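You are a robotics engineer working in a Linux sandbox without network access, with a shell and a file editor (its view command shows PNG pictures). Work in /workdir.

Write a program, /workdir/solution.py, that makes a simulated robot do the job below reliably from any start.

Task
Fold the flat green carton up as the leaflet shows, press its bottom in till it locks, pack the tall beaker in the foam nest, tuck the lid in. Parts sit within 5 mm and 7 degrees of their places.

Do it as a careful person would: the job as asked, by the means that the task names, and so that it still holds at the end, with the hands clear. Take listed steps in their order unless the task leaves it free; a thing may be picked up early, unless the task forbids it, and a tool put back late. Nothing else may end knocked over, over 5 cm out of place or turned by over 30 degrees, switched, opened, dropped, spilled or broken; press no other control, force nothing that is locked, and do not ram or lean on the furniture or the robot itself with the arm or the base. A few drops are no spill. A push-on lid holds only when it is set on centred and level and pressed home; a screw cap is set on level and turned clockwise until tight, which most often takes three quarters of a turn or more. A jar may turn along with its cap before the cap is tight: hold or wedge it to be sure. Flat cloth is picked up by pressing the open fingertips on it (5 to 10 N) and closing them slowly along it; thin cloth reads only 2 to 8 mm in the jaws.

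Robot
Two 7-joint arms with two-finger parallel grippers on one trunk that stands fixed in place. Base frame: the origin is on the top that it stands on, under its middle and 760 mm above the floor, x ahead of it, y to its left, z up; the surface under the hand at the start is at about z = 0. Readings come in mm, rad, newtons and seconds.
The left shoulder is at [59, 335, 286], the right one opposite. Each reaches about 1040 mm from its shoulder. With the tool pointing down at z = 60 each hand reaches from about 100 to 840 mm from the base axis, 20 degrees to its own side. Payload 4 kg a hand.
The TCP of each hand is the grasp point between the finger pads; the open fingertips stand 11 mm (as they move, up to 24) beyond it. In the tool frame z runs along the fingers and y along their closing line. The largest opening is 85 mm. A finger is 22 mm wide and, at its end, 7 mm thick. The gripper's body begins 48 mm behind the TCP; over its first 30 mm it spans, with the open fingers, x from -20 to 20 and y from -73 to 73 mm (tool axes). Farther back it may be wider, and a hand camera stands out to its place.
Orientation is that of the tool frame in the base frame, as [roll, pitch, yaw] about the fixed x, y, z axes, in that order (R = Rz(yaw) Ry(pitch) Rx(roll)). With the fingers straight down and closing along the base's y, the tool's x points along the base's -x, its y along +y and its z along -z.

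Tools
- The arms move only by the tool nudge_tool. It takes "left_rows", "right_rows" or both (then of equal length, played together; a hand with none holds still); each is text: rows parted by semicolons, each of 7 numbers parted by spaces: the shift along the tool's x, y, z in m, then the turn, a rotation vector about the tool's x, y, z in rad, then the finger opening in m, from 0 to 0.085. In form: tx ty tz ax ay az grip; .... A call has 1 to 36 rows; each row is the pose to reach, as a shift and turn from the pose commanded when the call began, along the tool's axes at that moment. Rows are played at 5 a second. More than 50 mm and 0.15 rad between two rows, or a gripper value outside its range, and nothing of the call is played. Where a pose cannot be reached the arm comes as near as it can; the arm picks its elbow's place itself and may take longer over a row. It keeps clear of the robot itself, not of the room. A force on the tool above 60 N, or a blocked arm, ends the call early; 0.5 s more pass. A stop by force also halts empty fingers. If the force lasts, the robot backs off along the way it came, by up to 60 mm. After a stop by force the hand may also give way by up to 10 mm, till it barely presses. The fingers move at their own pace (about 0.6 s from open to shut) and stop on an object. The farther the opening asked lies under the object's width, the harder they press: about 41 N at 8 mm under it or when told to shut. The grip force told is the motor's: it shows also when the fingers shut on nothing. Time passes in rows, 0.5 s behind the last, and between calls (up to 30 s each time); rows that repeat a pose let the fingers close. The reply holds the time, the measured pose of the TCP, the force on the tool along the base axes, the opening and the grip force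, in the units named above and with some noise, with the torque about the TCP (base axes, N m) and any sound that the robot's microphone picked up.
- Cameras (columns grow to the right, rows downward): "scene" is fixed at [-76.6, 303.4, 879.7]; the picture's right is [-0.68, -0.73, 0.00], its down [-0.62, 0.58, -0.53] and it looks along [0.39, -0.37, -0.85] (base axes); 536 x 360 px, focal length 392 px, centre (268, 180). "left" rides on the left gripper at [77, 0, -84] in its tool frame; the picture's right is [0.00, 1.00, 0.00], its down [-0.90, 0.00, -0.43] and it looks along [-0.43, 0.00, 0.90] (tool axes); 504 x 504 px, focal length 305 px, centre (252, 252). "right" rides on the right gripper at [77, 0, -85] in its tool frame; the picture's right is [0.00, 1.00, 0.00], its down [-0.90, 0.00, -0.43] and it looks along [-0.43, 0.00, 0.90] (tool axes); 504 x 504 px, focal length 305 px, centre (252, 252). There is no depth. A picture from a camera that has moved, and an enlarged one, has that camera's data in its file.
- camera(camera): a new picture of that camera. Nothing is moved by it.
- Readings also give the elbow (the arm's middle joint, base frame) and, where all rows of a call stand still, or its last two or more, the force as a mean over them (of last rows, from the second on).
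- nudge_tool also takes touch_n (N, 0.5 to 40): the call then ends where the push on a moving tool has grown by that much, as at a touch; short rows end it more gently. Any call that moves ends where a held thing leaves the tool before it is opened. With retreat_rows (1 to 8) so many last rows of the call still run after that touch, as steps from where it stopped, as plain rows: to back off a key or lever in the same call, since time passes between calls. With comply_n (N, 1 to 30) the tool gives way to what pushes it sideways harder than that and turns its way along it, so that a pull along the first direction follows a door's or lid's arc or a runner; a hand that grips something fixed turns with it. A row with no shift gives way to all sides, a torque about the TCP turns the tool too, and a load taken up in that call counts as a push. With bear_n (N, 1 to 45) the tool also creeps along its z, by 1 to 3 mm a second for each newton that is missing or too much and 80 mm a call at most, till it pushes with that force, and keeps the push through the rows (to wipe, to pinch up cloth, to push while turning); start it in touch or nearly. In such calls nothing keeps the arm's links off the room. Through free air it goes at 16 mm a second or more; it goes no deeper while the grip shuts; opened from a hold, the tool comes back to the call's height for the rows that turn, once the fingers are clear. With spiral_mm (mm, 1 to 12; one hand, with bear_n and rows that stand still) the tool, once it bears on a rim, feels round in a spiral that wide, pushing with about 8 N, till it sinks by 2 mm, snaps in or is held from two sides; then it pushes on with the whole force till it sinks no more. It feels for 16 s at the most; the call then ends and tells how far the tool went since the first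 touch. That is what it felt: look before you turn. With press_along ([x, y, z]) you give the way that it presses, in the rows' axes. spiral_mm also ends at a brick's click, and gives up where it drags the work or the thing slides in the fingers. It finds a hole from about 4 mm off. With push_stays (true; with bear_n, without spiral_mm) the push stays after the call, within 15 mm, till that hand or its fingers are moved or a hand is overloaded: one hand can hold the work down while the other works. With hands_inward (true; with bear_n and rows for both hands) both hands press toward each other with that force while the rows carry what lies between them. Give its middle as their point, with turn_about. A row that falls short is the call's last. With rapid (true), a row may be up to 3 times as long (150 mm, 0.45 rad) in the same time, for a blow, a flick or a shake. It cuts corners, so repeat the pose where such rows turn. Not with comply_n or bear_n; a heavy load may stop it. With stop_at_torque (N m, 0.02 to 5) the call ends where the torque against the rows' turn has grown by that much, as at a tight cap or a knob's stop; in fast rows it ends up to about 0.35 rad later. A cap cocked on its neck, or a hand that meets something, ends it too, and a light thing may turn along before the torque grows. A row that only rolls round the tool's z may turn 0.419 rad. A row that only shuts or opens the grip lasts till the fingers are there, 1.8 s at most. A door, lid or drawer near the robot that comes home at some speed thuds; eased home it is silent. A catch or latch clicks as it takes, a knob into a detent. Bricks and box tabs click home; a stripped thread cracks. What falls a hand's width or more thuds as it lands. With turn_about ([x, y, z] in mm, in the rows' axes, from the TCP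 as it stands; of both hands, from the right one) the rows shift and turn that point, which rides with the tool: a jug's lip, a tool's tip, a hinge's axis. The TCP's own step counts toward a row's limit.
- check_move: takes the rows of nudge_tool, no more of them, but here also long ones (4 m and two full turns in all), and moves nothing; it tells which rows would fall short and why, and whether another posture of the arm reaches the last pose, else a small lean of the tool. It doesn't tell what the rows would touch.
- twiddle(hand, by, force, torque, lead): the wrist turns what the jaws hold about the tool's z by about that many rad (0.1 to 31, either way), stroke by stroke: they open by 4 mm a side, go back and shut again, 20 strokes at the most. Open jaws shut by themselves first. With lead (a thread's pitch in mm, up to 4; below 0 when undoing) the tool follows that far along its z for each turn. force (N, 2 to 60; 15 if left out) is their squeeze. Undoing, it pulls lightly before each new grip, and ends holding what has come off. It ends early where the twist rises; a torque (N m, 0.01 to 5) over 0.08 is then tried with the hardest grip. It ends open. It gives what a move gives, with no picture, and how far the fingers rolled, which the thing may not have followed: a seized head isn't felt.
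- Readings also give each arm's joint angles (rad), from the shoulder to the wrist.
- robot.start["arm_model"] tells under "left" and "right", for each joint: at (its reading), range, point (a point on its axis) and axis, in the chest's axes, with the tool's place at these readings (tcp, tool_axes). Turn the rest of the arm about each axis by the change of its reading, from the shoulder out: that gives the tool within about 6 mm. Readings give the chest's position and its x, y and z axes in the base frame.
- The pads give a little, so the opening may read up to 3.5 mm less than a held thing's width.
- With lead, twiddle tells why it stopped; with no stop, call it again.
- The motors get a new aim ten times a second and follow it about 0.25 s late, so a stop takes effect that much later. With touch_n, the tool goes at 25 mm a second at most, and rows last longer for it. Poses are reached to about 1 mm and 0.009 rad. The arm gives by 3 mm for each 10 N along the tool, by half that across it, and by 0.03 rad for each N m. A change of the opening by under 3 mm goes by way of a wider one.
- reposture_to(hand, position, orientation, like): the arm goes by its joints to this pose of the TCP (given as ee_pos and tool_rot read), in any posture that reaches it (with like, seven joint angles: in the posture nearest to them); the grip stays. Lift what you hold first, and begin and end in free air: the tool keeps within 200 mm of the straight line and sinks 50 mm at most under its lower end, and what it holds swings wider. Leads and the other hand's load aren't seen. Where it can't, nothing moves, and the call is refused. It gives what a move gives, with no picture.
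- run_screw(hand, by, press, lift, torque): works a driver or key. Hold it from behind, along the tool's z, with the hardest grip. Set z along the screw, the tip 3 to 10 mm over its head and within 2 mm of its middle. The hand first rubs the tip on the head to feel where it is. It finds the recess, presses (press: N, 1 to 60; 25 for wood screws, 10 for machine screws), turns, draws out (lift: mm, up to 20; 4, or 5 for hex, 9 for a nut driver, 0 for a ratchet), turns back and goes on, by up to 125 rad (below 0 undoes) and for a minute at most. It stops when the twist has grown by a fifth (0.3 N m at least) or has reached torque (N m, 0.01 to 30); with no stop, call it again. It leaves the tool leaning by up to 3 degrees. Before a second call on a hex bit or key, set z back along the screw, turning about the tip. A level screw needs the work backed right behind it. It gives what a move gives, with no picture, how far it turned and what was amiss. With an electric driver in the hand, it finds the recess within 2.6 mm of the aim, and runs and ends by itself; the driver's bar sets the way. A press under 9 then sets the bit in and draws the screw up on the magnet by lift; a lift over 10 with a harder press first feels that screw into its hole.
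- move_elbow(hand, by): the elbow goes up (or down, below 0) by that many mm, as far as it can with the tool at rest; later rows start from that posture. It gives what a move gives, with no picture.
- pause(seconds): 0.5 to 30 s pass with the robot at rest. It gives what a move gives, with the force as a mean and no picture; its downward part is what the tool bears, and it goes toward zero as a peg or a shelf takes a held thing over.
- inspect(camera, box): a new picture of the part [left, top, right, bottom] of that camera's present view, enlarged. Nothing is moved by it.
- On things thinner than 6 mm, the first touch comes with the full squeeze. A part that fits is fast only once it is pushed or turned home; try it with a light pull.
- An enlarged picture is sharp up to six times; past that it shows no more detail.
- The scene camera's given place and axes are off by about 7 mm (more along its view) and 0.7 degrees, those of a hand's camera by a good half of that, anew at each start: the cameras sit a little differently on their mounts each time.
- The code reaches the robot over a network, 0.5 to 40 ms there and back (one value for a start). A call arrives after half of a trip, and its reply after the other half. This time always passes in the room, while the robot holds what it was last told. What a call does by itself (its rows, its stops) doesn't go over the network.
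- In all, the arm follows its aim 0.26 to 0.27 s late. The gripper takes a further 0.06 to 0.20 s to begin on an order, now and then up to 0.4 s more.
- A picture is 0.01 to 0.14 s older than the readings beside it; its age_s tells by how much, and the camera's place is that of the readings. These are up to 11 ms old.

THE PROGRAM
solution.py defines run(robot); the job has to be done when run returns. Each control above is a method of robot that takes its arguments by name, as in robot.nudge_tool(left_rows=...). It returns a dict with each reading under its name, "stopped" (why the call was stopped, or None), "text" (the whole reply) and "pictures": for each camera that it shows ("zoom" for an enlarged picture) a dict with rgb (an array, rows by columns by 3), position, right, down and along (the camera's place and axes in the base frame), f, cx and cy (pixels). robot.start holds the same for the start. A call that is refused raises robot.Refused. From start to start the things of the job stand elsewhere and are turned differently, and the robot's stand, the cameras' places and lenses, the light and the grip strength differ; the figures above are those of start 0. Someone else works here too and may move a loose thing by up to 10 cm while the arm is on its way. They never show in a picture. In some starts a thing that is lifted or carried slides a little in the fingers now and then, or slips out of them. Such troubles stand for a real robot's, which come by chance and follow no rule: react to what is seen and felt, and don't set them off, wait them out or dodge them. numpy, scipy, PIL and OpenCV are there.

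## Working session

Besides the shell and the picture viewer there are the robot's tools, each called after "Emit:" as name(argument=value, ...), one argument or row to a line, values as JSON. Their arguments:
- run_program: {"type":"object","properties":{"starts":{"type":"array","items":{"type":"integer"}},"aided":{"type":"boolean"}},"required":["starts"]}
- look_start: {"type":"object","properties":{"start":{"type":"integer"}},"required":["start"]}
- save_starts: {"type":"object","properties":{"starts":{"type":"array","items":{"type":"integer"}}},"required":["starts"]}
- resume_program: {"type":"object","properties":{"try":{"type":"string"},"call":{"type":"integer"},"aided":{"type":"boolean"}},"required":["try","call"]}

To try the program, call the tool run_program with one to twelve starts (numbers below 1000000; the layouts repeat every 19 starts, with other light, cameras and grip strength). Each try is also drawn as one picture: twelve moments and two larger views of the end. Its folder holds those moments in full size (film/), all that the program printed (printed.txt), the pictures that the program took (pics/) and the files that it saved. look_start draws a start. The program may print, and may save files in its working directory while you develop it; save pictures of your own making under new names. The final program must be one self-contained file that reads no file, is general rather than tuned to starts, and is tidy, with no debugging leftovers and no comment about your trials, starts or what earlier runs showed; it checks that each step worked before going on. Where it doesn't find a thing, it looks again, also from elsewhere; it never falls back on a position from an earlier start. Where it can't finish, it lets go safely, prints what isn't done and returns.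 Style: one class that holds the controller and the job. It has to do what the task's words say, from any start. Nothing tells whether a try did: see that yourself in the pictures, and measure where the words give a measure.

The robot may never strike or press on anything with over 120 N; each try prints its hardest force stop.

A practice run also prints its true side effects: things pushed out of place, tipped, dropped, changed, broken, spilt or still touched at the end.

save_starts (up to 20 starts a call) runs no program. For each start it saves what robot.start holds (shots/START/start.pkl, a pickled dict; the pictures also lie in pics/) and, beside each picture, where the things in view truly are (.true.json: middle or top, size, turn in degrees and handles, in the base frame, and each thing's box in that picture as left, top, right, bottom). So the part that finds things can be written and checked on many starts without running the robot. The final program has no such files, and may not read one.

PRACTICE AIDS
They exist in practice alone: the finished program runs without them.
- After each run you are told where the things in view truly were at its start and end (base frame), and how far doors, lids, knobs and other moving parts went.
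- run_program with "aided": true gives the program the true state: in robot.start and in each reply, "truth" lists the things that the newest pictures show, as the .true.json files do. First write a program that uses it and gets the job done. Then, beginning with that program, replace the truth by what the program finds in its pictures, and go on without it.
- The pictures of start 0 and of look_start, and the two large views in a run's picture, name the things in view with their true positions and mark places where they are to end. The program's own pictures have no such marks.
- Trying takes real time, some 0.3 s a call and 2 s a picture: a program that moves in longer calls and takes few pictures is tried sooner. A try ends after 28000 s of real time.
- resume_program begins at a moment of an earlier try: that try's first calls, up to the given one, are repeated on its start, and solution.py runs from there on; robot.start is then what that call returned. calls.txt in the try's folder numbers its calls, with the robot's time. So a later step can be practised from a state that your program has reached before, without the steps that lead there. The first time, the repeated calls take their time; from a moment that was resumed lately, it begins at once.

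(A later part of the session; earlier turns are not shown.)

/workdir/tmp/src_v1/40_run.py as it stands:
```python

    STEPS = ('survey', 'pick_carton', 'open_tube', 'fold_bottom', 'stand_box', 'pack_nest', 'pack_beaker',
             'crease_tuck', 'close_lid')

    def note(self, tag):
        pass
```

```bash
cd /workdir && cat src/20_sight.py src/25_fit.py src/27_see.py
```

```text
    # ------------------------------------------------------------------ pictures

    def look(self, hand):
        """A new picture of a hand's camera."""
        picture = self.robot.camera(camera=hand)['pictures'][hand]
        given = shift(picture['position']) @ aimed(picture['along'], np.array(picture['down'], float))
        view = SimpleNamespace(hand=hand, rgb=np.asarray(picture['rgb']), given=given, focal=picture['f'],
                               centre=np.array([picture['cx'], picture['cy']]) - 0.5, opening=self.opening(hand))
        return self.develop(view) if hand in self.table_colour else view

    def develop(self, view, hidden=None):
        """Adds the corrected pose, the colour channels and the part that the fingers and a hidden body leave free."""
        view.pose = view.given @ self.correction[view.hand]
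        logs = np.log(np.float32(view.rgb) / np.float32(self.table_colour[view.hand]) + 0.08)
        view.green = logs @ np.float32([-0.75, 1, -0.25])
        view.blue = logs @ np.float32([-0.5, -0.5, 1])
        view.light = logs.mean(2)
        colours = np.exp(logs)
        view.contrast = {'carton': colours @ np.float32([-0.75, 1, -0.25]) / 0.09,
                         'nest': np.sqrt(colours) @ np.float32([-0.5, 0, 1.5]) / 0.15,
                         'beaker': np.minimum(cv2.GaussianBlur(view.green, (0, 0), 0.8), 0.25) / 0.08}
        own = SimpleNamespace(pose=self.MOUNT @ self.correction[view.hand], focal=view.focal, centre=view.centre)
        view.clear = np.ones(view.light.shape, np.float32)
        half, tip = view.opening / 2, tip_reach(view.opening)
        for side in (-1, 1):
            for part in (((12, half - 1, half + 9, tip + 1), (12, half - 1, half + 15, tip - 32)),
                         ((20, half - 2, half + 24, tip - 36), (20, 0, half / 2 + 60, -58))):
                corners = [(x, side * y, z) for width, inner, outer, z in part
                           for x in (-width, width) for y in (inner, outer)]
                cv2.fillConvexPoly(view.clear, cv2.convexHull(np.int32(project(own, np.array(corners)))), 0)
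        if hidden is not None:
            cv2.fillConvexPoly(view.clear, cv2.convexHull(np.int32(project(view, hidden))), 0)
        green, blue = (cv2.blur(image, (3, 3)) for image in (view.green, view.blue))
        evidence = {'carton': (view.green - 0.4) / 0.1,
                    'nest': np.minimum.reduce([(blue - 0.1) / 0.04, (view.light - 0.3) / 0.2, (0.15 - green) / 0.05]),
                    'beaker': np.minimum((green - 0.115) / 0.05, (0.6 - green) / 0.1)}
        view.evidence = {kind: cv2.resize(np.clip(image, -1, 1) * view.clear, None, fx=1 / 3, fy=1 / 3,
                                          interpolation=cv2.INTER_AREA) for kind, image in evidence.items()}
        return view

    @staticmethod
    def triangulate(views, poses, tracks):
        """The points that the tracks of pixels show, and the pixel errors that are left."""
        cameras = [SimpleNamespace(pose=pose, focal=view.focal, centre=view.centre) for view, pose in zip(views, poses)]
        ways = np.stack([unit(rays(camera, np.nan_to_num(tracks[:, k]))) for k, camera in enumerate(cameras)], 1)
        across = (np.eye(3) - ways[..., None] * ways[..., None, :]) * ~np.isnan(tracks[..., :1, None])
        sums = np.einsum('nvij,vj->ni', across, [pose[:3, 3] for pose in poses])
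        points = np.linalg.solve(across.sum(1) + 1e-9 * np.eye(3), sums[..., None])[..., 0]
        return points, np.nan_to_num(np.stack([project(camera, points) for camera in cameras], 1) - tracks)

    def match(self, views):
        """Pixels of the same features in several views, NaN where a view lacks one."""
        finder, features, groups = cv2.SIFT_create(1500, contrastThreshold=0.015), [], []
        for view in views:
            keys, marks = finder.detectAndCompute(cv2.cvtColor(view.rgb, cv2.COLOR_RGB2GRAY), np.uint8(view.clear))
            features.append((np.array([key.pt for key in keys]) - 0.25, np.sqrt(marks / marks.sum(1, keepdims=True))))
        for i, j in itertools.combinations(range(len(views)), 2):
            likeness = features[i][1] @ features[j][1].T
            partner, gap = likeness.argmax(1), 1 - np.sort(likeness, 1)[:, -2:]
            kept = np.flatnonzero((likeness.argmax(0)[partner] == np.arange(len(partner)))
                                  & (gap[:, 1] < 0.72 * gap[:, 0]))
            pairs = np.stack([features[i][0][kept], features[j][0][partner[kept]]], 1)
            points, errors = self.triangulate((views[i], views[j]), (views[i].given, views[j].given), pairs)
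            for k in kept[(abs(errors).max((1, 2), initial=0) < 8) & (abs(points[:, 2] - 90) < 170)]:
                new = {(i, k), (j, partner[k])}
                groups = [group for group in groups if not group & new] + [
                    new.union(*(group for group in groups if group & new))]
        tracks = np.full((len(groups), len(views), 2), np.nan)
        for track, group in zip(tracks, groups):
            for i, k in group:
                track[i] = features[i][0][k]
        return tracks

    def calibrate(self, views):
        """Finds how a camera sits on its mount: features must meet in space, the open pads lie on their edges."""
        tracks = self.match(views)
        seen = ~np.isnan(tracks[..., 0])

        def change(x):
            return shift(x[:3]) @ spin(x[3:6] / 5)

        def feature_errors(x):
            poses = [view.given @ change(x) @ change(own) for view, own in zip(views, x[6:].reshape(-1, 6))]
            return np.r_[self.triangulate(views, poses, tracks)[1][seen].ravel(), 0.05 * x[:6], 2 * x[6:]]

        def pad_pixels(x, points):
            own = SimpleNamespace(pose=self.MOUNT @ change(x), focal=views[0].focal, centre=views[0].centre)
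            return project(own, points)

        edges = [((-11, side * 42.65, z), Z, (-1, -side, 0)) for side in (-1, 1) for z in np.linspace(-18, 3, 10)]
        edges += [((x, side * 42.65, 11), X, (0, -side, 1)) for side in (-1, 1) for x in np.linspace(-7, 7, 10)]
        points, along, outward = (np.array(part, float) for part in zip(*edges))
        darkness = -np.mean([view.light for view in views], 0)
        x = least_squares(feature_errors, np.zeros(6 + 6 * len(views)), loss='cauchy', max_nfev=15).x
        for reach in (7, 3, 2):
            pixels = pad_pixels(x, points)
            normals = edge_normals(pixels, pad_pixels(x, points + along), pad_pixels(x, points + outward))
            offset, drop = find_edges(darkness, pixels, normals, reach)
            x = least_squares(lambda x: np.r_[feature_errors(x), (drop > 0.1) * (
                ((pad_pixels(x, points) - pixels) * normals).sum(1) - offset)],
                x, loss='cauchy', f_scale=reach / 5, max_nfev=15).x
        self.correction[views[0].hand] = change(x)

    def balance(self, views):
        """Takes the commonest colour in front of the robot, the table's, as this camera's grey."""
        colours = []
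        for view in views:
            pixels = project(SimpleNamespace(pose=view.given, focal=view.focal, centre=view.centre), self.TABLE)
            shown = (pixels > 1).all(-1) & (pixels < [502, 290]).all(-1)
            colours.append(sample(np.float32(view.rgb), pixels)[shown])
        logs = np.log(np.vstack(colours) + 2)
        mode = np.median(logs, 0)
        for width in (0.15, 0.08, 0.05, 0.03):
            apart = logs - mode
            level = apart.mean(1, keepdims=True)
            weight = np.exp(-((apart - level) ** 2).sum(1) / width ** 2 - (level[:, 0] / 0.3) ** 2)
            mode = weight @ logs / weight.sum()
        self.table_colour[views[0].hand] = np.exp(mode) - 2

    def free_table(self, views):
        """For each cell of TABLE how far it is from the nearest one that is not bare table or under the flat carton."""
        bare, board, shown = 0, 0, 0
        for view in views:
            pixels = project(view, self.TABLE)
            green, blue, light = (sample(cv2.blur(own, (5, 5)), pixels) for own in (view.green, view.blue, view.light))
            clear = sample(view.clear, pixels) > 0.99
            bare += clear & (np.hypot(green, blue) < 0.075) & (light > -0.9) & (light < 0.42)
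            board += clear & (abs(green + 0.05) < 0.1) & (blue < -0.22) & (light > 0)
            shown += clear
        bare, board = ((votes > 0.34 * shown) & (votes >= np.minimum(shown, 2)) for votes in (bare, board))
        if self.carton is not None and not self.standing():
            local = carried(inverse(self.carton.pose), self.TABLE)
            bare |= inside(self.FOOTPRINT * 1.04, local[..., :2])
        return 5 * sum(cv2.distanceTransform(cv2.morphologyEx(np.uint8(cells), cv2.MORPH_CLOSE, np.ones((3, 3))),
                                             cv2.DIST_L2, 5) for cells in (bare, board))

    def room(self, free, points):
        """How much bare table there is round these points."""
        return sample(free, (points[..., 1::-1] - self.TABLE[0, 0, 1::-1]) / 5)

    # ------------------------------------------------------------------ models and their fit to pictures

    def carton_faces(self, pose, angles):
        """Each face is a pose, an outline and how green its outside and its inside are."""
        walls = [pose]
        for before, turn, after in ((54, 180 - angles['tube'], 49), (49, angles['tube'], 54), (54, 180 - angles['tube'], 49)):
            walls.append(walls[-1] @ shift(before * X) @ spin(Y * turn) @ shift(after * X))
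        faces = [(wall, SHAPES['side' if k % 2 else 'front'], (1 if k else 0.5, 0)) for k, wall in enumerate(walls)]
        faces += [(wall @ shift(-hinge * Y) @ spin(X * angles[name]), SHAPES[name], (1, 0))
                  for wall, name, hinge in zip(walls, ('notched', 'hook1', 'tongue', 'hook2'), (58.4, 58.8, 59.3, 58.8))]
        faces += [(wall @ shift(60 * Y) @ spin(-X * angles[name]), SHAPES[name], (1, 1))
                  for wall, name in zip(walls[1:], ('dust1', 'lid', 'dust2'))]
        return faces + [(faces[-2][0] @ shift(98.5 * Y) @ spin(-X * angles['tuck']), SHAPES['tuck'], (1, 1))]

    @staticmethod
    def render(view, faces, step=1):
        """For every so many pixels which face shows there (or -1) and its colour."""
        size = len(view.rgb) // step
        camera, centre = inverse(view.pose), (view.centre + 0.5) / step - 0.5
        across, down = np.float32((np.arange(size) - centre[:, None]) * step / view.focal)
        nearest, shade, label = np.zeros((size, size), np.float32), np.zeros((size, size), np.float32), np.full((size, size), -1)
        for k, (pose, outline, colours) in enumerate(faces):
            local = camera @ pose
            corners = carried(local, outline)
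            corners = corners[corners[:, 2] > 20]
            if len(corners) < 3:
                continue
            pixels = corners[:, :2] / corners[:, 2:] * view.focal / step + centre
            (left, top), (right, bottom) = np.clip(np.int32([pixels.min(0), pixels.max(0) + 2]), 0, size)
            if left == right or top == bottom:
                continue
            part = np.s_[top:bottom, left:right]
            mask = cv2.fillPoly(np.zeros(label[part].shape, np.uint8), [np.int32((pixels - [left, top]) * 16)], 1, shift=4)
            plane = local[:3, 2] / (local[:3, 2] @ local[:3, 3] + 1e-6)
            nearness = mask * (plane[0] * across[left:right] + plane[1] * down[top:bottom, None] + plane[2])
            front = nearness > nearest[part]
            nearest[part][front], label[part][front] = nearness[front], k
            shade[part][front] = colours[int(local[:3, 2] @ local[:3, 3] > 0)]
        return label, shade

    def faces(self, kind, thing, view):
        """The faces of the carton, the nest's top with its hole, or the beaker's silhouette from a camera."""
        if kind == 'carton':
            return self.carton_faces(thing.pose, thing.angles)
        if kind == 'nest':
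            return [(thing.pose @ shift(22.8 * Z), SHAPES['nest'], (1, 0)), (thing.pose @ shift(23 * Z), SHAPES['hole'], (0, 0))]
        sight = (thing.pose - view.pose)[:3, 3]
        plane = placed(thing.pose[:3, 3], aimed(sight, view.pose[:3, 0]))
        points = carried(inverse(plane) @ thing.pose, SHAPES['beaker'])
        sides = ConvexHull(points[:, :2] / (1 + points[:, 2:] / np.linalg.norm(sight))).equations
        return [(plane, RING / (RING[:, :2] @ (sides[:, :2] / -sides[:, 2:]).T).max(1, keepdims=True), (1, 1))]

    def agreement(self, kind, thing, views):
        """How many pixels that a thing would colour have its colour, less those that have not."""
        return sum(((self.render(view, self.faces(kind, thing, view), 3)[1] > 0.7) * view.evidence[kind]).sum()
                   for view in views)

    def edge_errors(self, kind, thing, nudged, view, reach):
        """At the edges where a thing changes colour: how far off they are, how clear, and how nudges move them."""
        def outlines(faces, along=0):
            return project(view, np.vstack([carried(pose, np.roll(shape, along, 0)) for pose, shape, _ in faces]))

        faces = self.faces(kind, thing, view)
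        label, shade = self.render(view, faces)
        owner = np.concatenate([np.full(len(shape), k) for k, (_, shape, _) in enumerate(faces)])
        pixels, before, after = (outlines(faces, along) for along in (0, 1, -1))
        normals = unit(after - before)[:, ::-1] * [1, -1]
        sides = np.clip(np.int32(np.rint(pixels + normals * np.reshape([-2.5, 2.5], (2, 1, 1)))), 0, len(label) - 1)
        labels, shades = (image[sides[..., 1], sides[..., 0]] for image in (label, shade))
        kept = (((labels == owner).sum(0) == 1) & (abs(shades[0] - shades[1]) > 0.7)
                & ((unit(after - pixels) * unit(pixels - before)).sum(1) > 0.9)
                & (sample(cv2.erode(view.clear, np.ones((7, 7)), borderValue=0), pixels) > 0.99))
        if not kept.any():
            return np.zeros(0), np.zeros(0), np.zeros((0, len(nudged)))
        normals = (normals * (shades[0] - shades[1])[:, None])[kept]
        offsets, drops = find_edges(view.contrast[kind], pixels[kept], normals, reach)
        moves = [((outlines(self.faces(kind, other, view)) - pixels)[kept] * normals).sum(1) for other in nudged]
        return offsets, np.clip(2 * drops - 1, 0, 1), np.transpose(moves)

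    @staticmethod
    def varied(thing, frame, spread, loose):
        """A function from numbers about as large as 1 to the thing shifted, turned (in a frame) and folded.

        A fold that is still straight is taken to be much less loose."""
        def vary(x):
            change = np.multiply(spread, x[:6])
            folds = {name: thing.angles[name] + amount * loose[name] * (1 if abs(thing.angles[name]) > 5 else 0.25)
                     for name, amount in zip(loose, x[6:])}
            return model(frame @ shift(change[:3]) @ spin(change[3:]) @ inverse(frame) @ thing.pose, {**thing.angles, **folds})
        return vary

    def climb(self, kind, vary, size, views):
        """Changes one number at a time, in ever smaller steps, while the thing's colours agree better."""
        x = np.zeros(size)
        best = self.agreement(kind, vary(x), views)
        price = 2 + 0.004 * abs(best)
        for scale, change, sign in itertools.product((1, 0.5, 0.5, 0.25), np.eye(size), (1, -1)):
            for _ in range(4):
                tried = x + sign * scale * change
                score = self.agreement(kind, vary(tried), views) - price * tried @ tried
                if score <= best:
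                    break
                best, x = score, tried
        return x

    def snap(self, kind, vary, x, views):
        """Moves a thing's edges onto those in the pictures. Its support is the share of them that was found."""
        for reach in (9, 9, 6, 4, 3, 2, 2):
            nudged = [vary(x + change) for change in 0.01 * np.eye(len(x))]
            parts = [self.edge_errors(kind, vary(x), nudged, view, reach) for view in views]
            offsets, clarity, moves = (np.concatenate(part) for part in zip(*parts))
            moves, step = 100 * moves, np.zeros(len(x))
            for width in (reach, reach / 2, reach / 3, reach / 3):
                weights = clarity / (1 + ((offsets - moves @ step) / width) ** 2) ** 2 / (0.5 + reach / 3) ** 2
                step = np.linalg.solve(moves.T * weights @ moves + np.eye(len(x)), moves.T @ (weights * offsets) - x)
            x = x + step
        thing = vary(x)
        edges = (clarity * (abs(offsets - moves @ step) < 1.5)).sum()
        thing.support = edges / (len(offsets) + 5)
        thing.score = edges * thing.support
        return thing

    def measure(self, kind, thing, views, frame, spread, loose=None):
        """The thing as the pictures show it. Spread and loose tell how far its pose and its folds may be off."""
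        vary, start = self.varied(thing, frame, spread, loose or {}), np.zeros(6 + len(loose or {}))
        return max((self.snap(kind, vary, x, views) for x in (start, self.climb(kind, vary, len(start), views))),
                   key=lambda found: found.score)

    def seek(self, kind, views, stances, height, width, spread):
        """Looks all over the table for a thing in one of these stances, where its colour gathers at a height."""
        votes, shown = 0, 0
        for view in views:
            pixels = project(view, self.TABLE + height * Z)
            votes += np.maximum(0, sample(view.evidence[kind], (pixels - 1) / 3))
            shown += sample(view.clear, pixels)
        votes, found = cv2.blur(votes / (shown + 0.5), (width // 5, width // 5)), []
        while len(found) < 4 and (not found or votes.max() > 0.12):
            spot = self.TABLE.reshape(-1, 3)[votes.argmax()]
            votes[np.linalg.norm(self.TABLE - spot, axis=2) < width] = 0
            near = sorted(views, key=lambda view: -view.focal / np.linalg.norm(view.pose[:3, 3] - spot) * sample(
                cv2.blur(view.clear, (91, 91), borderType=cv2.BORDER_CONSTANT), project(view, spot + height * Z))[0])[:4]
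            things = [model(shift(spot) @ stance.pose, stance.angles) for stance in stances]
            tries = []
            for thing in sorted(things, key=lambda thing: -self.agreement(kind, thing, near))[:3]:
                vary = self.varied(thing, shift(spot + height * Z), np.multiply(spread, 4), {})
                thing = vary(self.climb(kind, vary, 6, near))
                tries.append(self.snap(kind, self.varied(thing, shift(thing.pose[:3, 3]), spread, {}), np.zeros(6), near))
            found.append(max(tries, key=lambda thing: thing.support))
        return max(found, key=lambda thing: thing.support)

    # ------------------------------------------------------------------ what there is to see

    def standing(self):
        return self.carton.pose[2, 1] > 0.9

    def find_carton(self, views):
        """Looks for the flat carton or, once its bottom is locked, for the standing box."""
        if self.carton is not None and self.carton.angles['tongue'] > 80:
            stances = [model(spin(Z * yaw) @ shift(0, 49, 60.5) @ aimed(Y, Z), self.carton.angles) for yaw in range(0, 360, 15)]
            return self.seek('carton', views, stances, 130, 110, (4, 4, 0.2, 0.1, 0.1, 2.5))
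        flat = dict(tube=4, notched=0, hook1=0, hook2=0, tongue=0, dust1=0, dust2=0, lid=0, tuck=0)
        stances = [model(spin(Z * yaw) @ shift(65, -25, 8), flat) for yaw in range(0, 360, 15)]
        return self.seek('carton', views, stances, 4, 140, (5, 5, 0.2, 0.1, 0.1, 2.5))

    def find_nest(self, views):
        stances = [model(shift(30 * Z) @ spin(Z * yaw)) for yaw in range(0, 180, 15)]
        return self.seek('nest', views, stances, 54, 90, (3, 3, 2, 2, 2, 3))

    def find_beaker(self, views):
        stances = [model(shift(height * Z) @ spin(Z * yaw) @ spin(Y * tilt))
                   for yaw in range(0, 360, 30) for tilt, height in ((45, 50), (90, 30))]
        return self.mouth_first(self.seek('beaker', views, stances + [model(shift(52 * Z))], 45, 55, (3, 3, 2, 4, 4, 4)), views)

    @staticmethod
    def mouth_first(beaker, views):
        """Turns the beaker's z axis to its mouth: the other end shows an unglazed ring."""
        vote = 2 * beaker.pose[2, 2] ** 3
        for view in views:
            facing = unit((view.pose - beaker.pose)[:3, 3]) @ beaker.pose[:3, 2]
            pixels = project(view, carried(beaker.pose, np.arange(18, 28)[:, None, None] * RING + np.sign(facing) * 46 * Z))
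            if sample(view.clear, pixels).min() > 0.99:
                vote += facing * np.clip(np.median(sample(view.green, pixels).min(0)) / 0.1 - 1, -1, 1)
        beaker.pose = beaker.pose @ spin(X * 180 * (vote < 0))
        return beaker

    def find_things(self, views):
        """Finds the things that are not packed yet. What is not found counts as a setback."""
        found = {'carton': self.find_carton(views)}
        if 'nest' not in self.packed:
            found['nest'] = self.find_nest(views)
        if 'beaker' not in self.packed:
            found['beaker'] = self.find_beaker(views)
        for kind, thing in found.items():
            if thing.support < (0.35 if kind == 'beaker' else 0.55):
                raise Setback('the %s is not seen on the table' % kind)
            setattr(self, kind, thing if kind == 'carton' else thing.pose)

    def see(self, kind, guesses, views, frame, spread, needed, loose=None):
        """The best measure of a thing from these guesses, if it has the support that is needed."""
        found = max((self.measure(kind, guess, views, frame, spread, loose) for guess in guesses),
                    key=lambda thing: thing.score)
        if found.support < needed:
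            raise Setback('the %s is not seen where it was' % kind)
        return found

    def see_carton(self, views, state, *guesses):
        """Measures the carton. Each guess is a set of folds that it may have by now."""
        pose = self.carton.pose
        if state == 'held':
            pad, middle = self.aim['right'], carried(pose, (45, 15, 0))
            middle -= pad[:3, 1] * ((middle - pad[:3, 3]) @ pad[:3, 1])
            pose = shift(middle) @ aimed(pad[:3, 1], pose[:3, 1]) @ shift(-45, -15, 0)
        pivot, spread, needed, loose = {
            'lying': (0 * Y, (4, 4, 0.2, 0.1, 0.1, 2), 0.65, dict(tube=1, notched=4, hook2=4, lid=4)),
            'lifted': (-60 * Y, (2, 2, 2, 4, 2, 2), 0.55, dict(tube=3, notched=4, lid=6, dust1=6, dust2=6, tuck=6)),
            'held': ((45, 15, 0), (2, 1.2, 0.3, 0.2, 0.3, 3), 0.4,
                     dict(tube=1.5, notched=10, hook1=5, hook2=5, tongue=5, dust1=8, dust2=5, lid=5)),
            'standing': ((0, -60, -49), (3, 0.3, 4, 0.3, 2, 0.3), 0.5, dict(tube=0.5, dust1=8, dust2=8, lid=8, tuck=8))}[state]
        guesses = [model(pose, {**self.carton.angles, **guess}) for guess in guesses or [{}]]
        self.carton = self.see('carton', guesses, views, pose @ shift(pivot), spread, needed, loose)

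    def see_nest(self, views, held=False):
        frame, spread, needed = ((self.aim['left'], (2, 1, 2, 1.5, 3, 1.5), 0.2) if held
                                 else (self.nest, (4, 4, 0.7, 0.7, 0.7, 3), 0.6))
        self.nest = self.see('nest', [model(self.nest)], views, frame, spread, needed).pose

    def see_beaker(self, views, held=False):
        lean = 1 if self.beaker[2, 2] > cos(8) else 3
        frame, spread, needed = ((self.aim['left'], (2, 0.7, 2, 1, 3, 1), 0.1) if held
                                 else (shift(self.beaker[:3, 3]), (4, 4, 1, lean, lean, lean), 0.3))
        self.beaker = self.see('beaker', [model(self.beaker)], views, frame, spread, needed).pose
```

```bash
cd /workdir && sed -n 1,270p src/30_job.py
```

```text
    # ------------------------------------------------------------------ the flat carton

    def survey(self):
        """Looks over the table with both hands from four sides each, from other places each time."""
        offset = np.array([(0, 0, 0), (-50, 70, 0), (40, -70, 0)])[(self.tries['survey'] - 1) % 3]
        targets, views = {'left': offset + (360, 270, 0), 'right': offset + (350, -80, 0)}, []
        outward = {'left': 1, 'right': -1}
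        wound = {hand: -outward[hand] * np.sign(self.joints(hand)[6]) for hand in HANDS}
        for yaw, ahead, aside, distance in ((115, 0, 0, 385), (70, 18, 0, 340), (25, 0, 0, 400), (-20, 0, 15, 350)):
            poses = {hand: shift(targets[hand]) @ spin([-aside * outward[hand], ahead, 0]) @ shift(Z * distance)
                     @ downward(heading(targets[hand] - self.shoulder(hand)) + yaw * wound[hand]) for hand in HANDS}
            if not views:
                for hand in HANDS:
                    self.travel(hand, poses[hand], 85, height=360)
            self.play({hand: [pose] for hand, pose in poses.items()})
            for hand in HANDS:
                self.raise_elbow(hand)
            self.reading = self.robot.pause(seconds=0.5)
            views += [self.look(hand) for hand in HANDS]
        for hand, own in zip(HANDS, (views[::2], views[1::2])):
            if hand not in self.table_colour:
                self.balance(own)
                self.calibrate([self.develop(view) for view in own])
        self.find_things([self.develop(view) for view in views])
        self.free = self.free_table(views)

    @staticmethod
    def leg_grip(pose, side, tilt):
        """The hand on the edges of the notched flap's inner leg, its fingertips just over the table."""
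        spot = carried(pose, (-40.2, -119.5 + 0.2 * max(0, tilt), 0))
        return (shift(spot[:2], 1.4 + 11 * sin(abs(tilt))) @ spin(Z * heading(pose[:3, 0])) @ spin(X * tilt)
                @ aimed(-Z, side * X) @ shift(-24 * Z))

    def plan_pick(self, ways):
        """The grip on the flat carton and which of these ways it should be slid before."""
        pose, options = self.carton.pose, []
        rim = carried(pose, [np.r_[a + (b - a) * part, 0] for a, b in zip(self.FOOTPRINT, np.roll(self.FOOTPRINT, 1, 0))
                             for part in (0, 1 / 3, 2 / 3)])
        for way in ways:
            length = np.linalg.norm(way)
            swept = self.room(self.free, rim + np.linspace(0, 1, 9)[:, None, None] * way)
            crowding = np.maximum(0, np.minimum(swept[0], 12) - swept).max(0).sum()
            for side, tilt in itertools.product((1, -1), (0, -8, 8, -15, 15, -22, 22)):
                cost = 30 * (length > 0) + 0.3 * length + 5 * crowding + 0.1 * tilt ** 2 + 15 * (side < 0)
                options.append((cost, shift(way) @ self.leg_grip(pose, side, tilt), (way, side, tilt)))
        return self.choose('left', options, 48)[1]

    def slide_carton(self, way):
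        """Slides the flat carton with two fingertips pressed on it."""
        pose, options = self.carton.pose, []
        for spot, yaw, lean in itertools.product(((-45, 0), (-100, 0), (-100, 70), (0, 0)), range(0, 360, 45),
                                                 (0, 12, 24)):
            middle = carried(pose, (*spot, 0)) * [1, 1, 0]
            tool = shift(middle) @ downward(yaw) @ spin(Y * lean) @ shift(-tip_reach(60) * Z)
            if self.in_reach('left', shift(way) @ tool):
                options.append((lean + 0.3 * np.hypot(spot[0] + 45, spot[1]), tool, None))
        tool, _ = self.choose('left', options, 60)
        self.travel('left', shift(Z * 25) @ tool, 60, height=200)
        if not self.feel('left', shift(-2 * Z) @ tool, limit=4, speed=3):
            raise Setback('the fingertips did not meet the carton')
        self.move('left', shift(way) @ self.aim['left'], speed=10, bear_n=5,
                  press_along=(-tool[2, :3]).tolist())
        self.settle()
        self.move('left', shift(Z * 120) @ self.aim['left'])
        self.carton.pose = shift(way) @ pose

    def inspect_flat(self):
        """Looks at the flat carton from above and measures where it lies."""
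        middle = carried(self.carton.pose, (-45, 0, 0))
        options = [(abs(lean) + 0.1 * angle_between(downward(yaw)[:3, 0], self.aim['left'][:3, 0]),
                    self.viewpoint(middle, spin(Y * lean)[:3, :3] @ -Z, downward(yaw)[:3, 1], 380), None)
                   for yaw in range(0, 360, 45) for lean in (0, 15, 30)]
        self.travel('left', self.choose('left', options, 85)[0], 85, height=200)
        self.see_carton([self.look('left')], 'lying')

    def grasp(self, hand, kind):
        self.move(hand, *[self.WIDTHS[kind][0]] * 3)
        self.holding[hand] = kind
        if not self.holds(hand):
            raise Setback('the fingers did not get the %s' % kind)

    def holds(self, hand):
        """Whether the hand still has what it took. The carton's wall is too thin to be felt, so it is looked for."""
        if hand == 'right' and self.holding[hand] == 'carton':
            return self.agreement('carton', self.carton, [self.look(hand)]) > 0
        _, least, most = self.WIDTHS[self.holding[hand]]
        return least < self.opening(hand) < most

    def pick_carton(self):
        self.travel('right', self.AIR @ shift(-30, 200, 110) @ spin(X * 45) @ aimed(-Y, Z), 70)
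        ways = [np.array([x, y, 0.]) for x in range(-90, 240, 15) for y in range(-90, 91, 30)]
        for attempt in range(4):
            way, side, tilt = self.plan_pick(ways if attempt < 3 else [np.zeros(3)])
            if not way.any():
                break
            self.slide_carton(way)
            self.inspect_flat()
        self.travel('left', shift(Z * 70) @ self.leg_grip(self.carton.pose, side, tilt), 48, height=200)
        self.settle()
        self.see_carton([self.look('left')], 'lying')
        grip = self.leg_grip(self.carton.pose, side, tilt)
        self.arrive('left', shift(Z * 14) @ grip, speed=20)
        if self.feel('left', shift(Z * 0.5) @ grip, limit=5):
            raise Setback('the fingers met something over the table')
        self.grasp('left', 'carton')
        held = inverse(self.carton.pose) @ self.aim['left']
        self.move('left', shift(Z * 60) @ self.aim['left'], speed=15)
        self.move('left', self.lifted('left', grip, 415), speed=35)
        goal = self.AIR @ shift(-60 * Y) @ spin(9 * X) @ shift(60 * Y) @ held
        self.raise_elbow('left')
        self.travel('left', placed((390, 110, 420), self.AIR @ held), lead=0.4)
        self.move('left', goal, turn=5)
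        self.carton.pose = self.AIR.copy()
        self.carton.angles.update(tube=10, notched=9)

    # ------------------------------------------------------------------ the tube and its bottom

    def entry(self, across, depth, level, pitch, opening):
        """The right hand with the tip of its lower pad so deep in the tube's open end."""
        return (self.carton.pose @ shift(across, 60 - depth, level) @ spin(X * pitch)
                @ aimed(-Y, Z) @ shift(0, opening / 2, -tip_reach(opening)), opening)

    def open_tube(self):
        """The right hand pries the tube open with a finger, slides it into the corner, which squares it, and grips."""
        self.travel('right', *self.entry(-30, -85, 90, 16, 70), height=480)
        self.settle()
        views = [self.look('right')]
        self.move('right', self.entry(-30, -70, 25, 16, 70), speed=25)
        self.settle()
        self.see_carton(views + [self.look('right')], 'held')
        self.move('right', self.entry(-30, -35, 20, 35, 36), speed=20)
        self.arrive('right', self.entry(-30, -10, 3, 35, 36)[0], speed=10)
        self.move('right', self.entry(-30, 0, -5, 35, 36), self.entry(-30, 26, -21, 35, 36), speed=5)
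        self.move('right', *(self.entry(-30, 32 * cos(pitch), -2.5 - 32 * sin(pitch), pitch, 8 + 40 * sin(pitch))
                             for pitch in (28, 21, 14, 7, 0)), speed=5, turn=3.6)
        self.move('right', self.entry(-30, 60, -2.5, 0, 6), self.entry(30, 60, -2.5, 0, 6), speed=7)
        self.move('right', self.entry(38, 60, -2, 0, 5), speed=3)
        self.feel('right', self.entry(45.5, 60, -2, 0, 5), limit=3, speed=1.5)
        self.move('right', 0, 0, 0)
        self.see_carton([self.look(hand) for hand in HANDS], 'held', dict(tube=89, dust1=-15), dict(tube=20))
        if self.carton.angles['tube'] < 75:
            self.carton.angles.update(tube=10, dust1=0)
            raise Setback('the tube did not open')
        self.holding.update(left=None, right='carton')
        self.move('left', 44, 44)
        self.move('left', shift(0, 55, 35) @ self.aim['left'], speed=20)
        self.carton.angles.update(notched=3)

    def poke(self, across, out, level):
        """The left hand's shut fingers pointing at the bottom, their tip so far out of it."""
        return self.carton.pose @ shift(across, -60 - out - 23.5, level) @ aimed(Y, X)

    def check_bottom(self, *guesses):
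        """Measures the held carton from its bottom end and turns it back if it has moved in the grip."""
        views = [self.look('right')]
        for pose in (self.poke(0, 115, -70), self.poke(0, 100, -10) @ spin(Y * -10)):
            self.move('left', (pose, 0), speed=30)
            self.settle()
            views.append(self.look('left'))
        self.see_carton(views, 'held', *guesses)
        if np.linalg.norm(turn_of(inverse(self.AIR) @ self.carton.pose)) > 5:
            self.move('left', self.poke(0, 130, -10))
            self.move('right', self.AIR @ inverse(self.carton.pose) @ self.aim['right'], speed=10, turn=3)
            self.carton.pose = self.AIR.copy()

    def fold_notched(self):
        """Pushes the notched flap into the tube in line with the right hand's grip, then creases it from its middle."""
        arc = [self.poke(36 * np.clip((135 - angle) / 30, 0, 1), radius * cos(angle), 11 - radius * sin(angle))
               for angle in range(0, 136, 15) for radius in [38 if angle < 110 else 32]]
        self.move('left', self.poke(36, 115, 22), self.poke(36, 46, 22), speed=30)
        self.move('left', *arc[:6])
        self.move('left', *arc[6:8], speed=4)
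        self.move('left', *arc[8:], arc[-1], arc[-1], speed=10)
        self.note('notched')
        self.move('left', self.poke(0, 0, -40), self.poke(0, 80, -40), speed=20)

    def fold_hook(self, side):
        arc = [self.poke(side * (59 - 32 * sin(angle) - 14 * np.clip(angle / 60 - 1, 0, 1)), 32 * cos(angle), -76)
               for angle in range(0, 166, 15)]
        self.move('left', self.poke(side * 72, 78, -76), self.poke(side * 72, 32, -76), speed=25)
        self.move('left', *arc, arc[-1], arc[-1], speed=8)
        self.note('hook')
        self.move('left', arc[-3], arc[-5], self.poke(0, 0, -76), self.poke(0, 78, -76), speed=20)

    def press_tongue(self, depth):
        """Folds the tongue over the hooked flaps and presses the bottom in until the tab slips under the notch."""
        arc = [self.poke(12, 48 * cos(angle), 48 * sin(angle) - 108) for angle in range(0, 91, 10)]
        self.move('left', self.poke(12, 85, -118), self.poke(12, 48, -118), speed=25)
        self.move('left', *arc[:4], speed=4)
        self.note('t30')
        self.move('left', *arc[4:], speed=8)
        self.feel('left', self.poke(12, -depth, -60), limit=12, speed=3)
        self.note('tongue')
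        self.move('left', self.poke(12, 40, -60), speed=15)

    def fold_bottom(self):
        """Folds the four flaps in the leaflet's order, each until it is seen to stay."""
        self.travel('left', self.poke(0, 130, 0), 0)
        self.check_bottom()
        presses = [24, 22, 20, 18]
        for _ in range(9):
            folds = self.carton.angles
            if folds['tongue'] > 80:
                return
            if folds['notched'] < 65:
                self.fold_notched()
                self.check_bottom(*(dict(notched=angle) for angle in (40, 96, 165)))
            elif min(folds['hook1'], folds['hook2']) < 60:
                for side, name in ((1, 'hook1'), (-1, 'hook2')):
                    if folds[name] < 60:
                        self.fold_hook(side)
                self.check_bottom(*(dict(notched=100, hook1=one, hook2=other) for one, other in ((81, 81), (40, 81), (81, 40))))
            elif presses:
                self.press_tongue(presses.pop())
                self.check_bottom(dict(notched=100, hook1=84, hook2=84, tongue=48), dict(notched=91, hook1=91, hook2=91, tongue=91))
        if self.carton.angles['tongue'] <= 80:
            raise Setback('the bottom did not lock')

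    def box_spots(self, spots):
        """A cost for each spot on the table as a place for the box."""
        outline = np.array([(x, y, 0) for x in np.linspace(-56, 56, 15) for y in np.linspace(-51, 51, 15)])
        room = self.room(self.free, spots[:, None] + outline).min(1)
        costs = 0.05 * abs(spots - [385, 210, 0]).sum(1) - np.minimum(room, 40) - 4 * np.minimum(room, 10)
        for thing in (self.nest, self.beaker):
            costs += 0.5 * np.maximum(0, 180 - np.linalg.norm((spots - thing[:3, 3])[:, :2], axis=1))
        return costs

    def stand_box(self):
        """Sets the box down on bare table, its front to the left."""
        held = inverse(self.carton.pose) @ self.aim['right']
        spots = np.array([(x, y, 0) for x in range(340, 431, 15) for y in range(40, 290, 5)], float)
        boxes = [shift(spot + [0, 49, 60.5]) @ aimed(Y, Z) for spot in spots]
        options = [(cost, shift(Z * 15) @ box @ held, box) for cost, box in zip(self.box_spots(spots), boxes)]
        above, box = self.choose('right', options, 0, wanted=0.1)
        self.travel('left', shift(Y * (box[1, 3] - 250)) @ self.PARK['left'], 85, height=400)
        self.travel('right', placed((350, min(20, box[1, 3] - 170), 390), above), lead=0.35)
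        self.move('right', *(self.lifted('right', shift(-back * Y) @ above, 200 + back, 708) for back in (120, 80, 40, 0)),
                  speed=30)
        self.arrive('right', above, speed=20)
        self.feel('right', shift(-20 * Z) @ above, limit=2, speed=3)
        self.note('down')
        self.holding['right'] = None
        self.carton.pose = box
        self.move('right', 16, 16)
        free = shift(14 * X) @ self.aim['right']
        lean = spin(unit(np.cross(Z, self.shoulder('right') - free[:3, 3])) * 14)
        self.move('right', free, 50, placed(free[:3, 3] + 30 * Z, lean @ free), placed(free[:3, 3] + 95 * Z, lean @ free),
                  placed(free[:3, 3] + 170 * Z, lean @ lean @ free), speed=15, turn=5)
        self.travel('right', self.PARK['right'], 85, height=380)
        self.carton.angles.update(tube=90, notched=90, hook1=90, hook2=90, tongue=90, dust1=-8)
        self.inspect_box()

    # ------------------------------------------------------------------ packing

    def box(self, across, front, up, turn=None):
        """A pose over the standing box, from the middle of its rim. The fingers point down and close front to back."""
        return self.carton.pose @ shift(across, 60.5 + up, front - 49) @ (aimed(-Y, -Z) if turn is None else turn)

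    def inspect_box(self, *guesses):
        """Looks into the standing box from its front."""
        pose = self.carton.pose
        self.travel('left', self.viewpoint(self.box(0, 0, 0)[:3, 3], pose[:3, :3] @ [0, -1, -0.5],
                                           downward(heading(pose[:3, 2]))[:3, 1], 300), 85)
        self.settle()
        view = self.look('left')
        self.see_carton([view], 'standing', *guesses)
        return view

    def overlook(self, turn):
```

```bash
cd /workdir && sed -n 270,510p src/30_job.py; cat src/40_run.py src/99_run.py
```

```text
    def overlook(self, turn):
        """Looks straight down into the box past what the left hand holds, with the tool turned this way."""
        self.travel('left', placed((*self.box(0, 0, 0)[:2, 3], 430), turn) @ shift(-self.MOUNT[:3, 3]), height=340)
        self.settle()
        return self.look('left')

    def flare_flaps(self):
        """Bends both dust flaps outward at once by opening the hand between them."""
        turn = aimed(-Y, -X)
        self.travel('left', self.box(0, 10, 120, turn), 40)
        self.move('left', self.box(0, 10, -8, turn), speed=25)
        self.move('left', 55, 65, 75, 85, 85)
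        self.reading = self.robot.pause(seconds=3)
        self.note('flare')
        self.move('left', 40, 40, self.box(0, 10, 130, turn), speed=25)
        self.inspect_box(dict(dust1=-16, dust2=-16))

    def nest_grip(self, side, roll, lean):
        return self.nest @ shift(0, side * 37.2, 8) @ spin(Y * lean) @ aimed(-Z, -Y * side * roll) @ shift(-23 * Z)

    def pick_nest(self):
        """Takes the nest by its wall, one finger in the hole."""
        options = [(abs(way[2]) * 2, self.nest_grip(*way), way)
                   for way in itertools.product((1, -1), (1,), (0, -10, 10, -20, 20, -30, 30))]
        grip, way = self.choose('left', options, 42, ignore=('nest',))
        self.travel('left', shift(Z * 110) @ grip, 42)
        self.settle()
        self.see_nest([self.look('left')])
        grip = self.nest_grip(*way)
        self.arrive('left', shift(Z * 30) @ grip, speed=25)
        if self.feel('left', grip, limit=5):
            raise Setback('a finger landed on the nest')
        self.grasp('left', 'nest')
        self.held = inverse(self.aim['left']) @ self.nest @ spin(Z * (90 - 90 * way[0]))
        self.move('left', shift(Z * 40) @ self.aim['left'], speed=15)

    def insert_nest(self):
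        """Lowers the nest into the box as far as the fingers go and lets it slide down."""
        def over(front, up, tilt):
            return self.box(0, front, up, spin(X * tilt) @ aimed(Y, Z)) @ inverse(self.held)

        view = self.overlook(over(0, 0, 0))
        self.nest = self.aim['left'] @ self.held
        self.see_nest([view], held=True)
        self.held = inverse(self.aim['left']) @ self.nest
        body = np.vstack([SHAPES['nest'] * 1.03 + Z * height for height in (-24, 24)])
        self.see_carton([self.develop(view, carried(self.nest, body))], 'standing')
        self.move('left', over(25, 160, 2), over(10, 75, 2), speed=20)
        self.arrive('left', over(10, 45, 2), speed=10)
        self.move('left', over(10, 32, 2), over(-3.5, 31, 2), speed=5)
        self.note('nest')
        self.feel('left', over(-3.5, 16, 2), over(-2, -8, 0), limit=4)
        self.note('nest in')
        self.nest = self.aim['left'] @ self.held
        if self.nest[2, 3] > 122:
            raise Setback('the nest caught on the rim')
        self.probe('inserted')
        self.holding['left'] = None
        self.packed.append('nest')
        self.move('left', 40, 40, 40)
        self.move('left', shift(Z * 120) @ self.aim['left'], speed=25)
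        self.nest = self.box(0, 0, -94.5, aimed(Y, Z))
        self.inspect_box()

    def beaker_grip(self, yaw):
        return shift(self.beaker[:2, 3], self.beaker[2, 3] + 43) @ downward(yaw)

    def tipped_grip(self, slant, roll):
        """Across the tipped beaker, the tool so many degrees from its axis."""
        axis = self.beaker[:3, 2]
        across = unit(np.cross(axis, Z + 1e-3 * X))
        return (shift(carried(self.beaker, 10 * Z)) @ spin(across * slant) @ aimed(-axis, across * roll)
                @ shift(-10 * Z))

    def pick_tipped(self):
        """Takes a beaker that is tipped, or too far off for the left hand, from its side."""
        hand = HANDS[int(self.beaker[1, 3] < -20)]
        self.travel(HANDS[hand == 'left'], self.PARK[HANDS[hand == 'left']], 85)
        options = [(abs(slant - 45) + 15 * (roll < 0), self.tipped_grip(slant, roll), (slant, roll))
                   for slant in (30, 40, 50, 60) for roll in (1, -1)]
        grip, way = self.choose(hand, options, 85, ignore=('beaker',))
        self.travel(hand, grip @ shift(-110 * Z), 85)
        self.settle()
        self.see_beaker([self.look(hand)])
        grip = self.tipped_grip(*way)
        self.arrive(hand, grip @ shift(-55 * Z), speed=20)
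        if self.feel(hand, grip, limit=5):
            raise Setback('a finger met something beside the beaker')
        self.grasp(hand, 'tipped beaker')
        self.note('tipped beaker')
        self.held = inverse(self.aim[hand]) @ self.beaker
        self.move(hand, shift(Z * 20) @ self.aim[hand] @ shift(-20 * Z), speed=10)

    def stand_beaker(self):
        """Stands the beaker on a free spot that the left hand reaches."""
        hand = HANDS[bool(self.holding['right'])]
        spots = self.TABLE[30:76:3, 30:140:3].reshape(-1, 3)
        room = np.minimum(self.room(self.free, spots), np.linalg.norm((spots - self.box(0, 0, 0)[:3, 3])[:, :2], axis=1) - 130)
        costs = -2 * np.minimum(room, 50) + 0.05 * np.linalg.norm(spots - [300, 0, 0], axis=1)
        options = [(costs[k], shift(spots[k] + 54 * Z) @ spin(Z * yaw) @ inverse(self.held), None)
                   for k in np.argsort(costs)[:40] for yaw in range(0, 360, 30)
                   if self.in_reach('left', shift(spots[k] + 100 * Z) @ downward(0))]
        place, _ = self.choose(hand, options, 85, ignore=('beaker',))
        self.travel(hand, shift(Z * 25) @ place, height=260)
        self.settle()
        self.feel(hand, shift(-16 * Z) @ place, limit=3, speed=3)
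        self.beaker = self.aim[hand] @ self.held
        self.note('stood beaker')
        self.holding[hand] = None
        self.move(hand, 85, 85, 85)
        self.move(hand, self.aim[hand] @ shift(-75 * Z), speed=20)
        self.settle()
        self.see_beaker([self.look(hand)])
        if hand == 'right':
            self.travel(hand, self.PARK[hand])

    def pick_beaker(self):
        options = [(0.05 * angle_between(downward(yaw)[:3, 0], Y), self.beaker_grip(yaw), yaw) for yaw in range(0, 360, 30)]
        grip, yaw = self.choose('left', options, 80, ignore=('beaker',))
        self.travel('left', shift(Z * 110) @ grip, 80)
        self.settle()
        self.see_beaker([self.look('left')])
        grip = self.beaker_grip(yaw)
        self.arrive('left', shift(Z * 25) @ grip, speed=25)
        if self.feel('left', grip, limit=4):
            raise Setback('a finger landed on the beaker')
        self.grasp('left', 'beaker')
        self.held = inverse(self.aim['left']) @ self.beaker
        self.move('left', shift(Z * 30) @ self.aim['left'], speed=15)

    def insert_beaker(self):
        """Lowers the beaker into the nest until it stands on the floor of the hole."""
        turn = downward(heading(self.carton.pose[:3, 2]) - 45)
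        view = self.overlook(turn)
        self.beaker = self.aim['left'] @ self.held
        self.see_beaker([view], held=True)
        self.held = inverse(self.aim['left']) @ self.beaker
        self.see_carton([self.develop(view, carried(self.beaker, SHAPES['beaker'] * 1.05))], 'standing')
        foot = carried(self.held, -46 * Z)

        def over(height, front=0):
            return placed((*self.box(0, front, 0)[:2, 3], height), turn) @ shift(-foot)

        self.move('left', over(255, 25), over(170, 14), over(75, 14), speed=20)
        self.arrive('left', over(62), speed=10)
        touched = self.feel('left', over(10), limit=5)
        self.note('beaker %s' % touched)
        if not touched or carried(self.aim['left'], foot)[2] > 24:
            raise Setback('the beaker did not come to stand in the nest')
        self.beaker = self.aim['left'] @ self.held
        self.holding['left'] = None
        self.packed.append('beaker')
        self.move('left', 66, 66, 66)
        self.move('left', shift(Z * 140) @ self.aim['left'], speed=20)
        self.inspect_box()

    # ------------------------------------------------------------------ the lid

    def at_crease(self, lid, tool, out, opening, aside=0):
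        """Fingertips so far from the tuck's crease; lid and tool rise by these angles from the box's front."""
        def towards(angle):
            return Z * cos(angle) + Y * sin(angle)

        spot = towards(lid) * 98 + towards(tool) * (out + tip_reach(opening)) + towards(tool + 90) * aside
        return self.box(0, -49, 0, shift(spot) @ aimed(-towards(tool), towards(tool + 90))), opening

    def bend_tuck(self):
        """Pinches the tuck and swings the lid back under it, which bends it far enough to be squeezed."""
        lid = 90 - self.carton.angles['lid']
        tool = lid - self.carton.angles['tuck']
        self.travel('left', *self.at_crease(lid, tool, 45, 36), height=260)
        self.move('left', self.at_crease(lid, tool, 11, 36), speed=10)
        self.move('left', 0, 0, 0)
        self.note('pinch')
        self.move('left', *(self.at_crease(lid + (150 - lid) * part, tool + (0 - tool) * part, 11, 0)
                            for part in np.linspace(0, 1, 12)), speed=15)
        self.reading = self.robot.pause(seconds=6)
        self.note('bent')
        self.move('left', self.at_crease(140, 15, 11, 0), self.at_crease(128, 32, 11, 0), speed=10)
        self.move('left', self.at_crease(128, 32, 11, 30), self.at_crease(128, 32, 70, 30), speed=15)
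        self.inspect_box(dict(lid=-35, tuck=84), {})

    def squeeze_tuck(self):
        """Brings the lid upright and rolls the bent tuck flat against it, so that it stays folded beyond square."""
        def claw(lid, down, opening, middle=8.5):
            return self.at_crease(lid, lid, -down, opening, -middle)

        lid = 90 - self.carton.angles['lid']
        self.travel('left', *claw(lid, -35, 42))
        self.move('left', claw(lid, 10, 42), speed=12)
        self.move('left', 30, *(claw(angle, 10, 30) for angle in np.linspace(lid, 89.5, 5)), speed=10)
        self.note('upright')
        for step in ((10, 23), (10, 16), (21, 16), (24, 11, 5), (26, 5, 2), (26, 0, 1), (26, 0, 1)):
            self.play({'left': [claw(89.5, *step)] * 3}, speed=3)
            self.note('%s/%.1f' % (step, self.opening('left')))
        doubled = 1.8 < self.opening('left') < 6
        self.move('left', claw(90, 26, 20, 6), claw(94, 24, 50, 14), claw(100, 18, 50, 14), claw(100, -40, 50, 14), speed=12)
        self.carton.pose = self.carton.pose @ shift(4 * Z)
        self.inspect_box(dict(lid=-6, tuck=99 if doubled else 84), dict(lid=-30))
        self.creased = doubled

    def fold_dust_flaps(self):
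        for side, name in ((1, 'dust1'), (-1, 'dust2')):
            if self.carton.angles[name] < 35:
                self.fold_dust_flap(side)
        self.inspect_box(*(dict(dust1=one, dust2=other) for one, other in ((53, 53), (53, 0), (0, 53))))

    def fold_dust_flap(self, side):
        turn = aimed(-Y, -X)
        arc = [self.box(side * (60 - 30 * sin(angle) - 14 * np.clip(angle / 40 - 1.5, 0, 1)), 15,
                        30 * cos(angle) + 23.5, turn) for angle in (0, 20, 40, 60, 80, 95, 108, 108)]
        self.move('left', (self.box(side * 82, 15, 100, turn), 0), self.box(side * 82, 15, 54, turn), speed=25)
        self.move('left', *arc, speed=12)
        self.move('left', self.box(side * 15, 15, 100, turn), speed=25)

    def close_lid(self):
        """Pushes the lid over until the tuck has gone in behind the front wall."""
        lid = 90 - self.carton.angles['lid']

        def push(angle):
            return self.box(0, 75 * cos(angle) - 49 - 7 - 14 * sin(angle) ** 2, 75 * sin(angle) + 24.5)

        behind = push(lid + 12)
        self.travel('left', shift(Z * 70) @ behind, 0, height=290)
        self.move('left', *(push(angle) for angle in np.arange(lid + 12, 15, -10)), speed=15)
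        self.note('lid')
        stopped = self.feel('left', push(10), push(-1), limit=6, speed=3)
        self.note('shut %s' % stopped)
        self.move('left', shift(Z * 80) @ self.aim['left'], speed=20)
        self.inspect_box(dict(lid=89, tuck=96, dust1=89, dust2=89), dict(lid=72, tuck=80, dust1=75, dust2=75),
                         dict(lid=46, tuck=70, dust1=58, dust2=58))
        self.finished = self.creased = self.carton.angles['lid'] > 84

    # ------------------------------------------------------------------ the job

    def next_step(self):
        """What has to be done next, going by how things are."""
        if self.free is None:
            return self.survey
        folds = self.carton.angles
        if self.holding['right'] == 'carton':
            return self.stand_box if folds['tongue'] > 80 else self.fold_bottom
        if 'tipped beaker' in self.holding.values():
            return self.stand_beaker
        if self.holding['left']:
            return {'carton': self.open_tube, 'nest': self.insert_nest, 'beaker': self.insert_beaker}[self.holding['left']]
        if not self.standing():
            return self.pick_carton
        if 'nest' not in self.packed:
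            return self.pick_nest if self.tries['flare_flaps'] else self.flare_flaps
        if 'beaker' not in self.packed:
            ready = self.beaker[2, 2] > cos(8) and self.in_reach('left', shift(Z * 150) @ self.beaker_grip(0))
            return self.pick_beaker if ready else self.pick_tipped
        if folds['tuck'] < 55:
            return self.bend_tuck
        if min(folds['dust1'], folds['dust2']) < 35:
            return self.fold_dust_flaps
        return self.close_lid if self.creased else self.squeeze_tuck

    def recover(self):
        """After a setback the empty hands back off and rise. If nothing is held, the table is looked over anew."""
        self.settle()
        for hand in HANDS:
            if self.holding[hand] and not self.holds(hand):
                self.holding[hand] = None
            if not self.holding[hand]:
                wider = min(85, max(self.grip[hand], self.opening(hand) + 14))
                self.play({hand: [wider, wider, self.aim[hand] @ shift(-90 * Z)]}, speed=15)
            elif self.holding[hand] != 'carton':
                self.play({hand: [self.lifted(hand, self.aim[hand], 330)]}, speed=15)
        if not any(self.holding.values()):
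            self.free = None

    def work(self):
        while not self.finished:
            step = self.next_step()
            self.tries[step.__name__] += 1
            if self.tries[step.__name__] > (9 if step == self.survey else 4):
                break
            try:
                self.perform(step)
            except (Setback, self.robot.Refused) as trouble:
                print('%s: %s' % (step.__name__, trouble))
                self.recover()

    def perform(self, step):
        step()

    def note(self, tag):
        pass

    def probe(self, tag):
        pass


def run(robot):
    Packer(robot).work()
```

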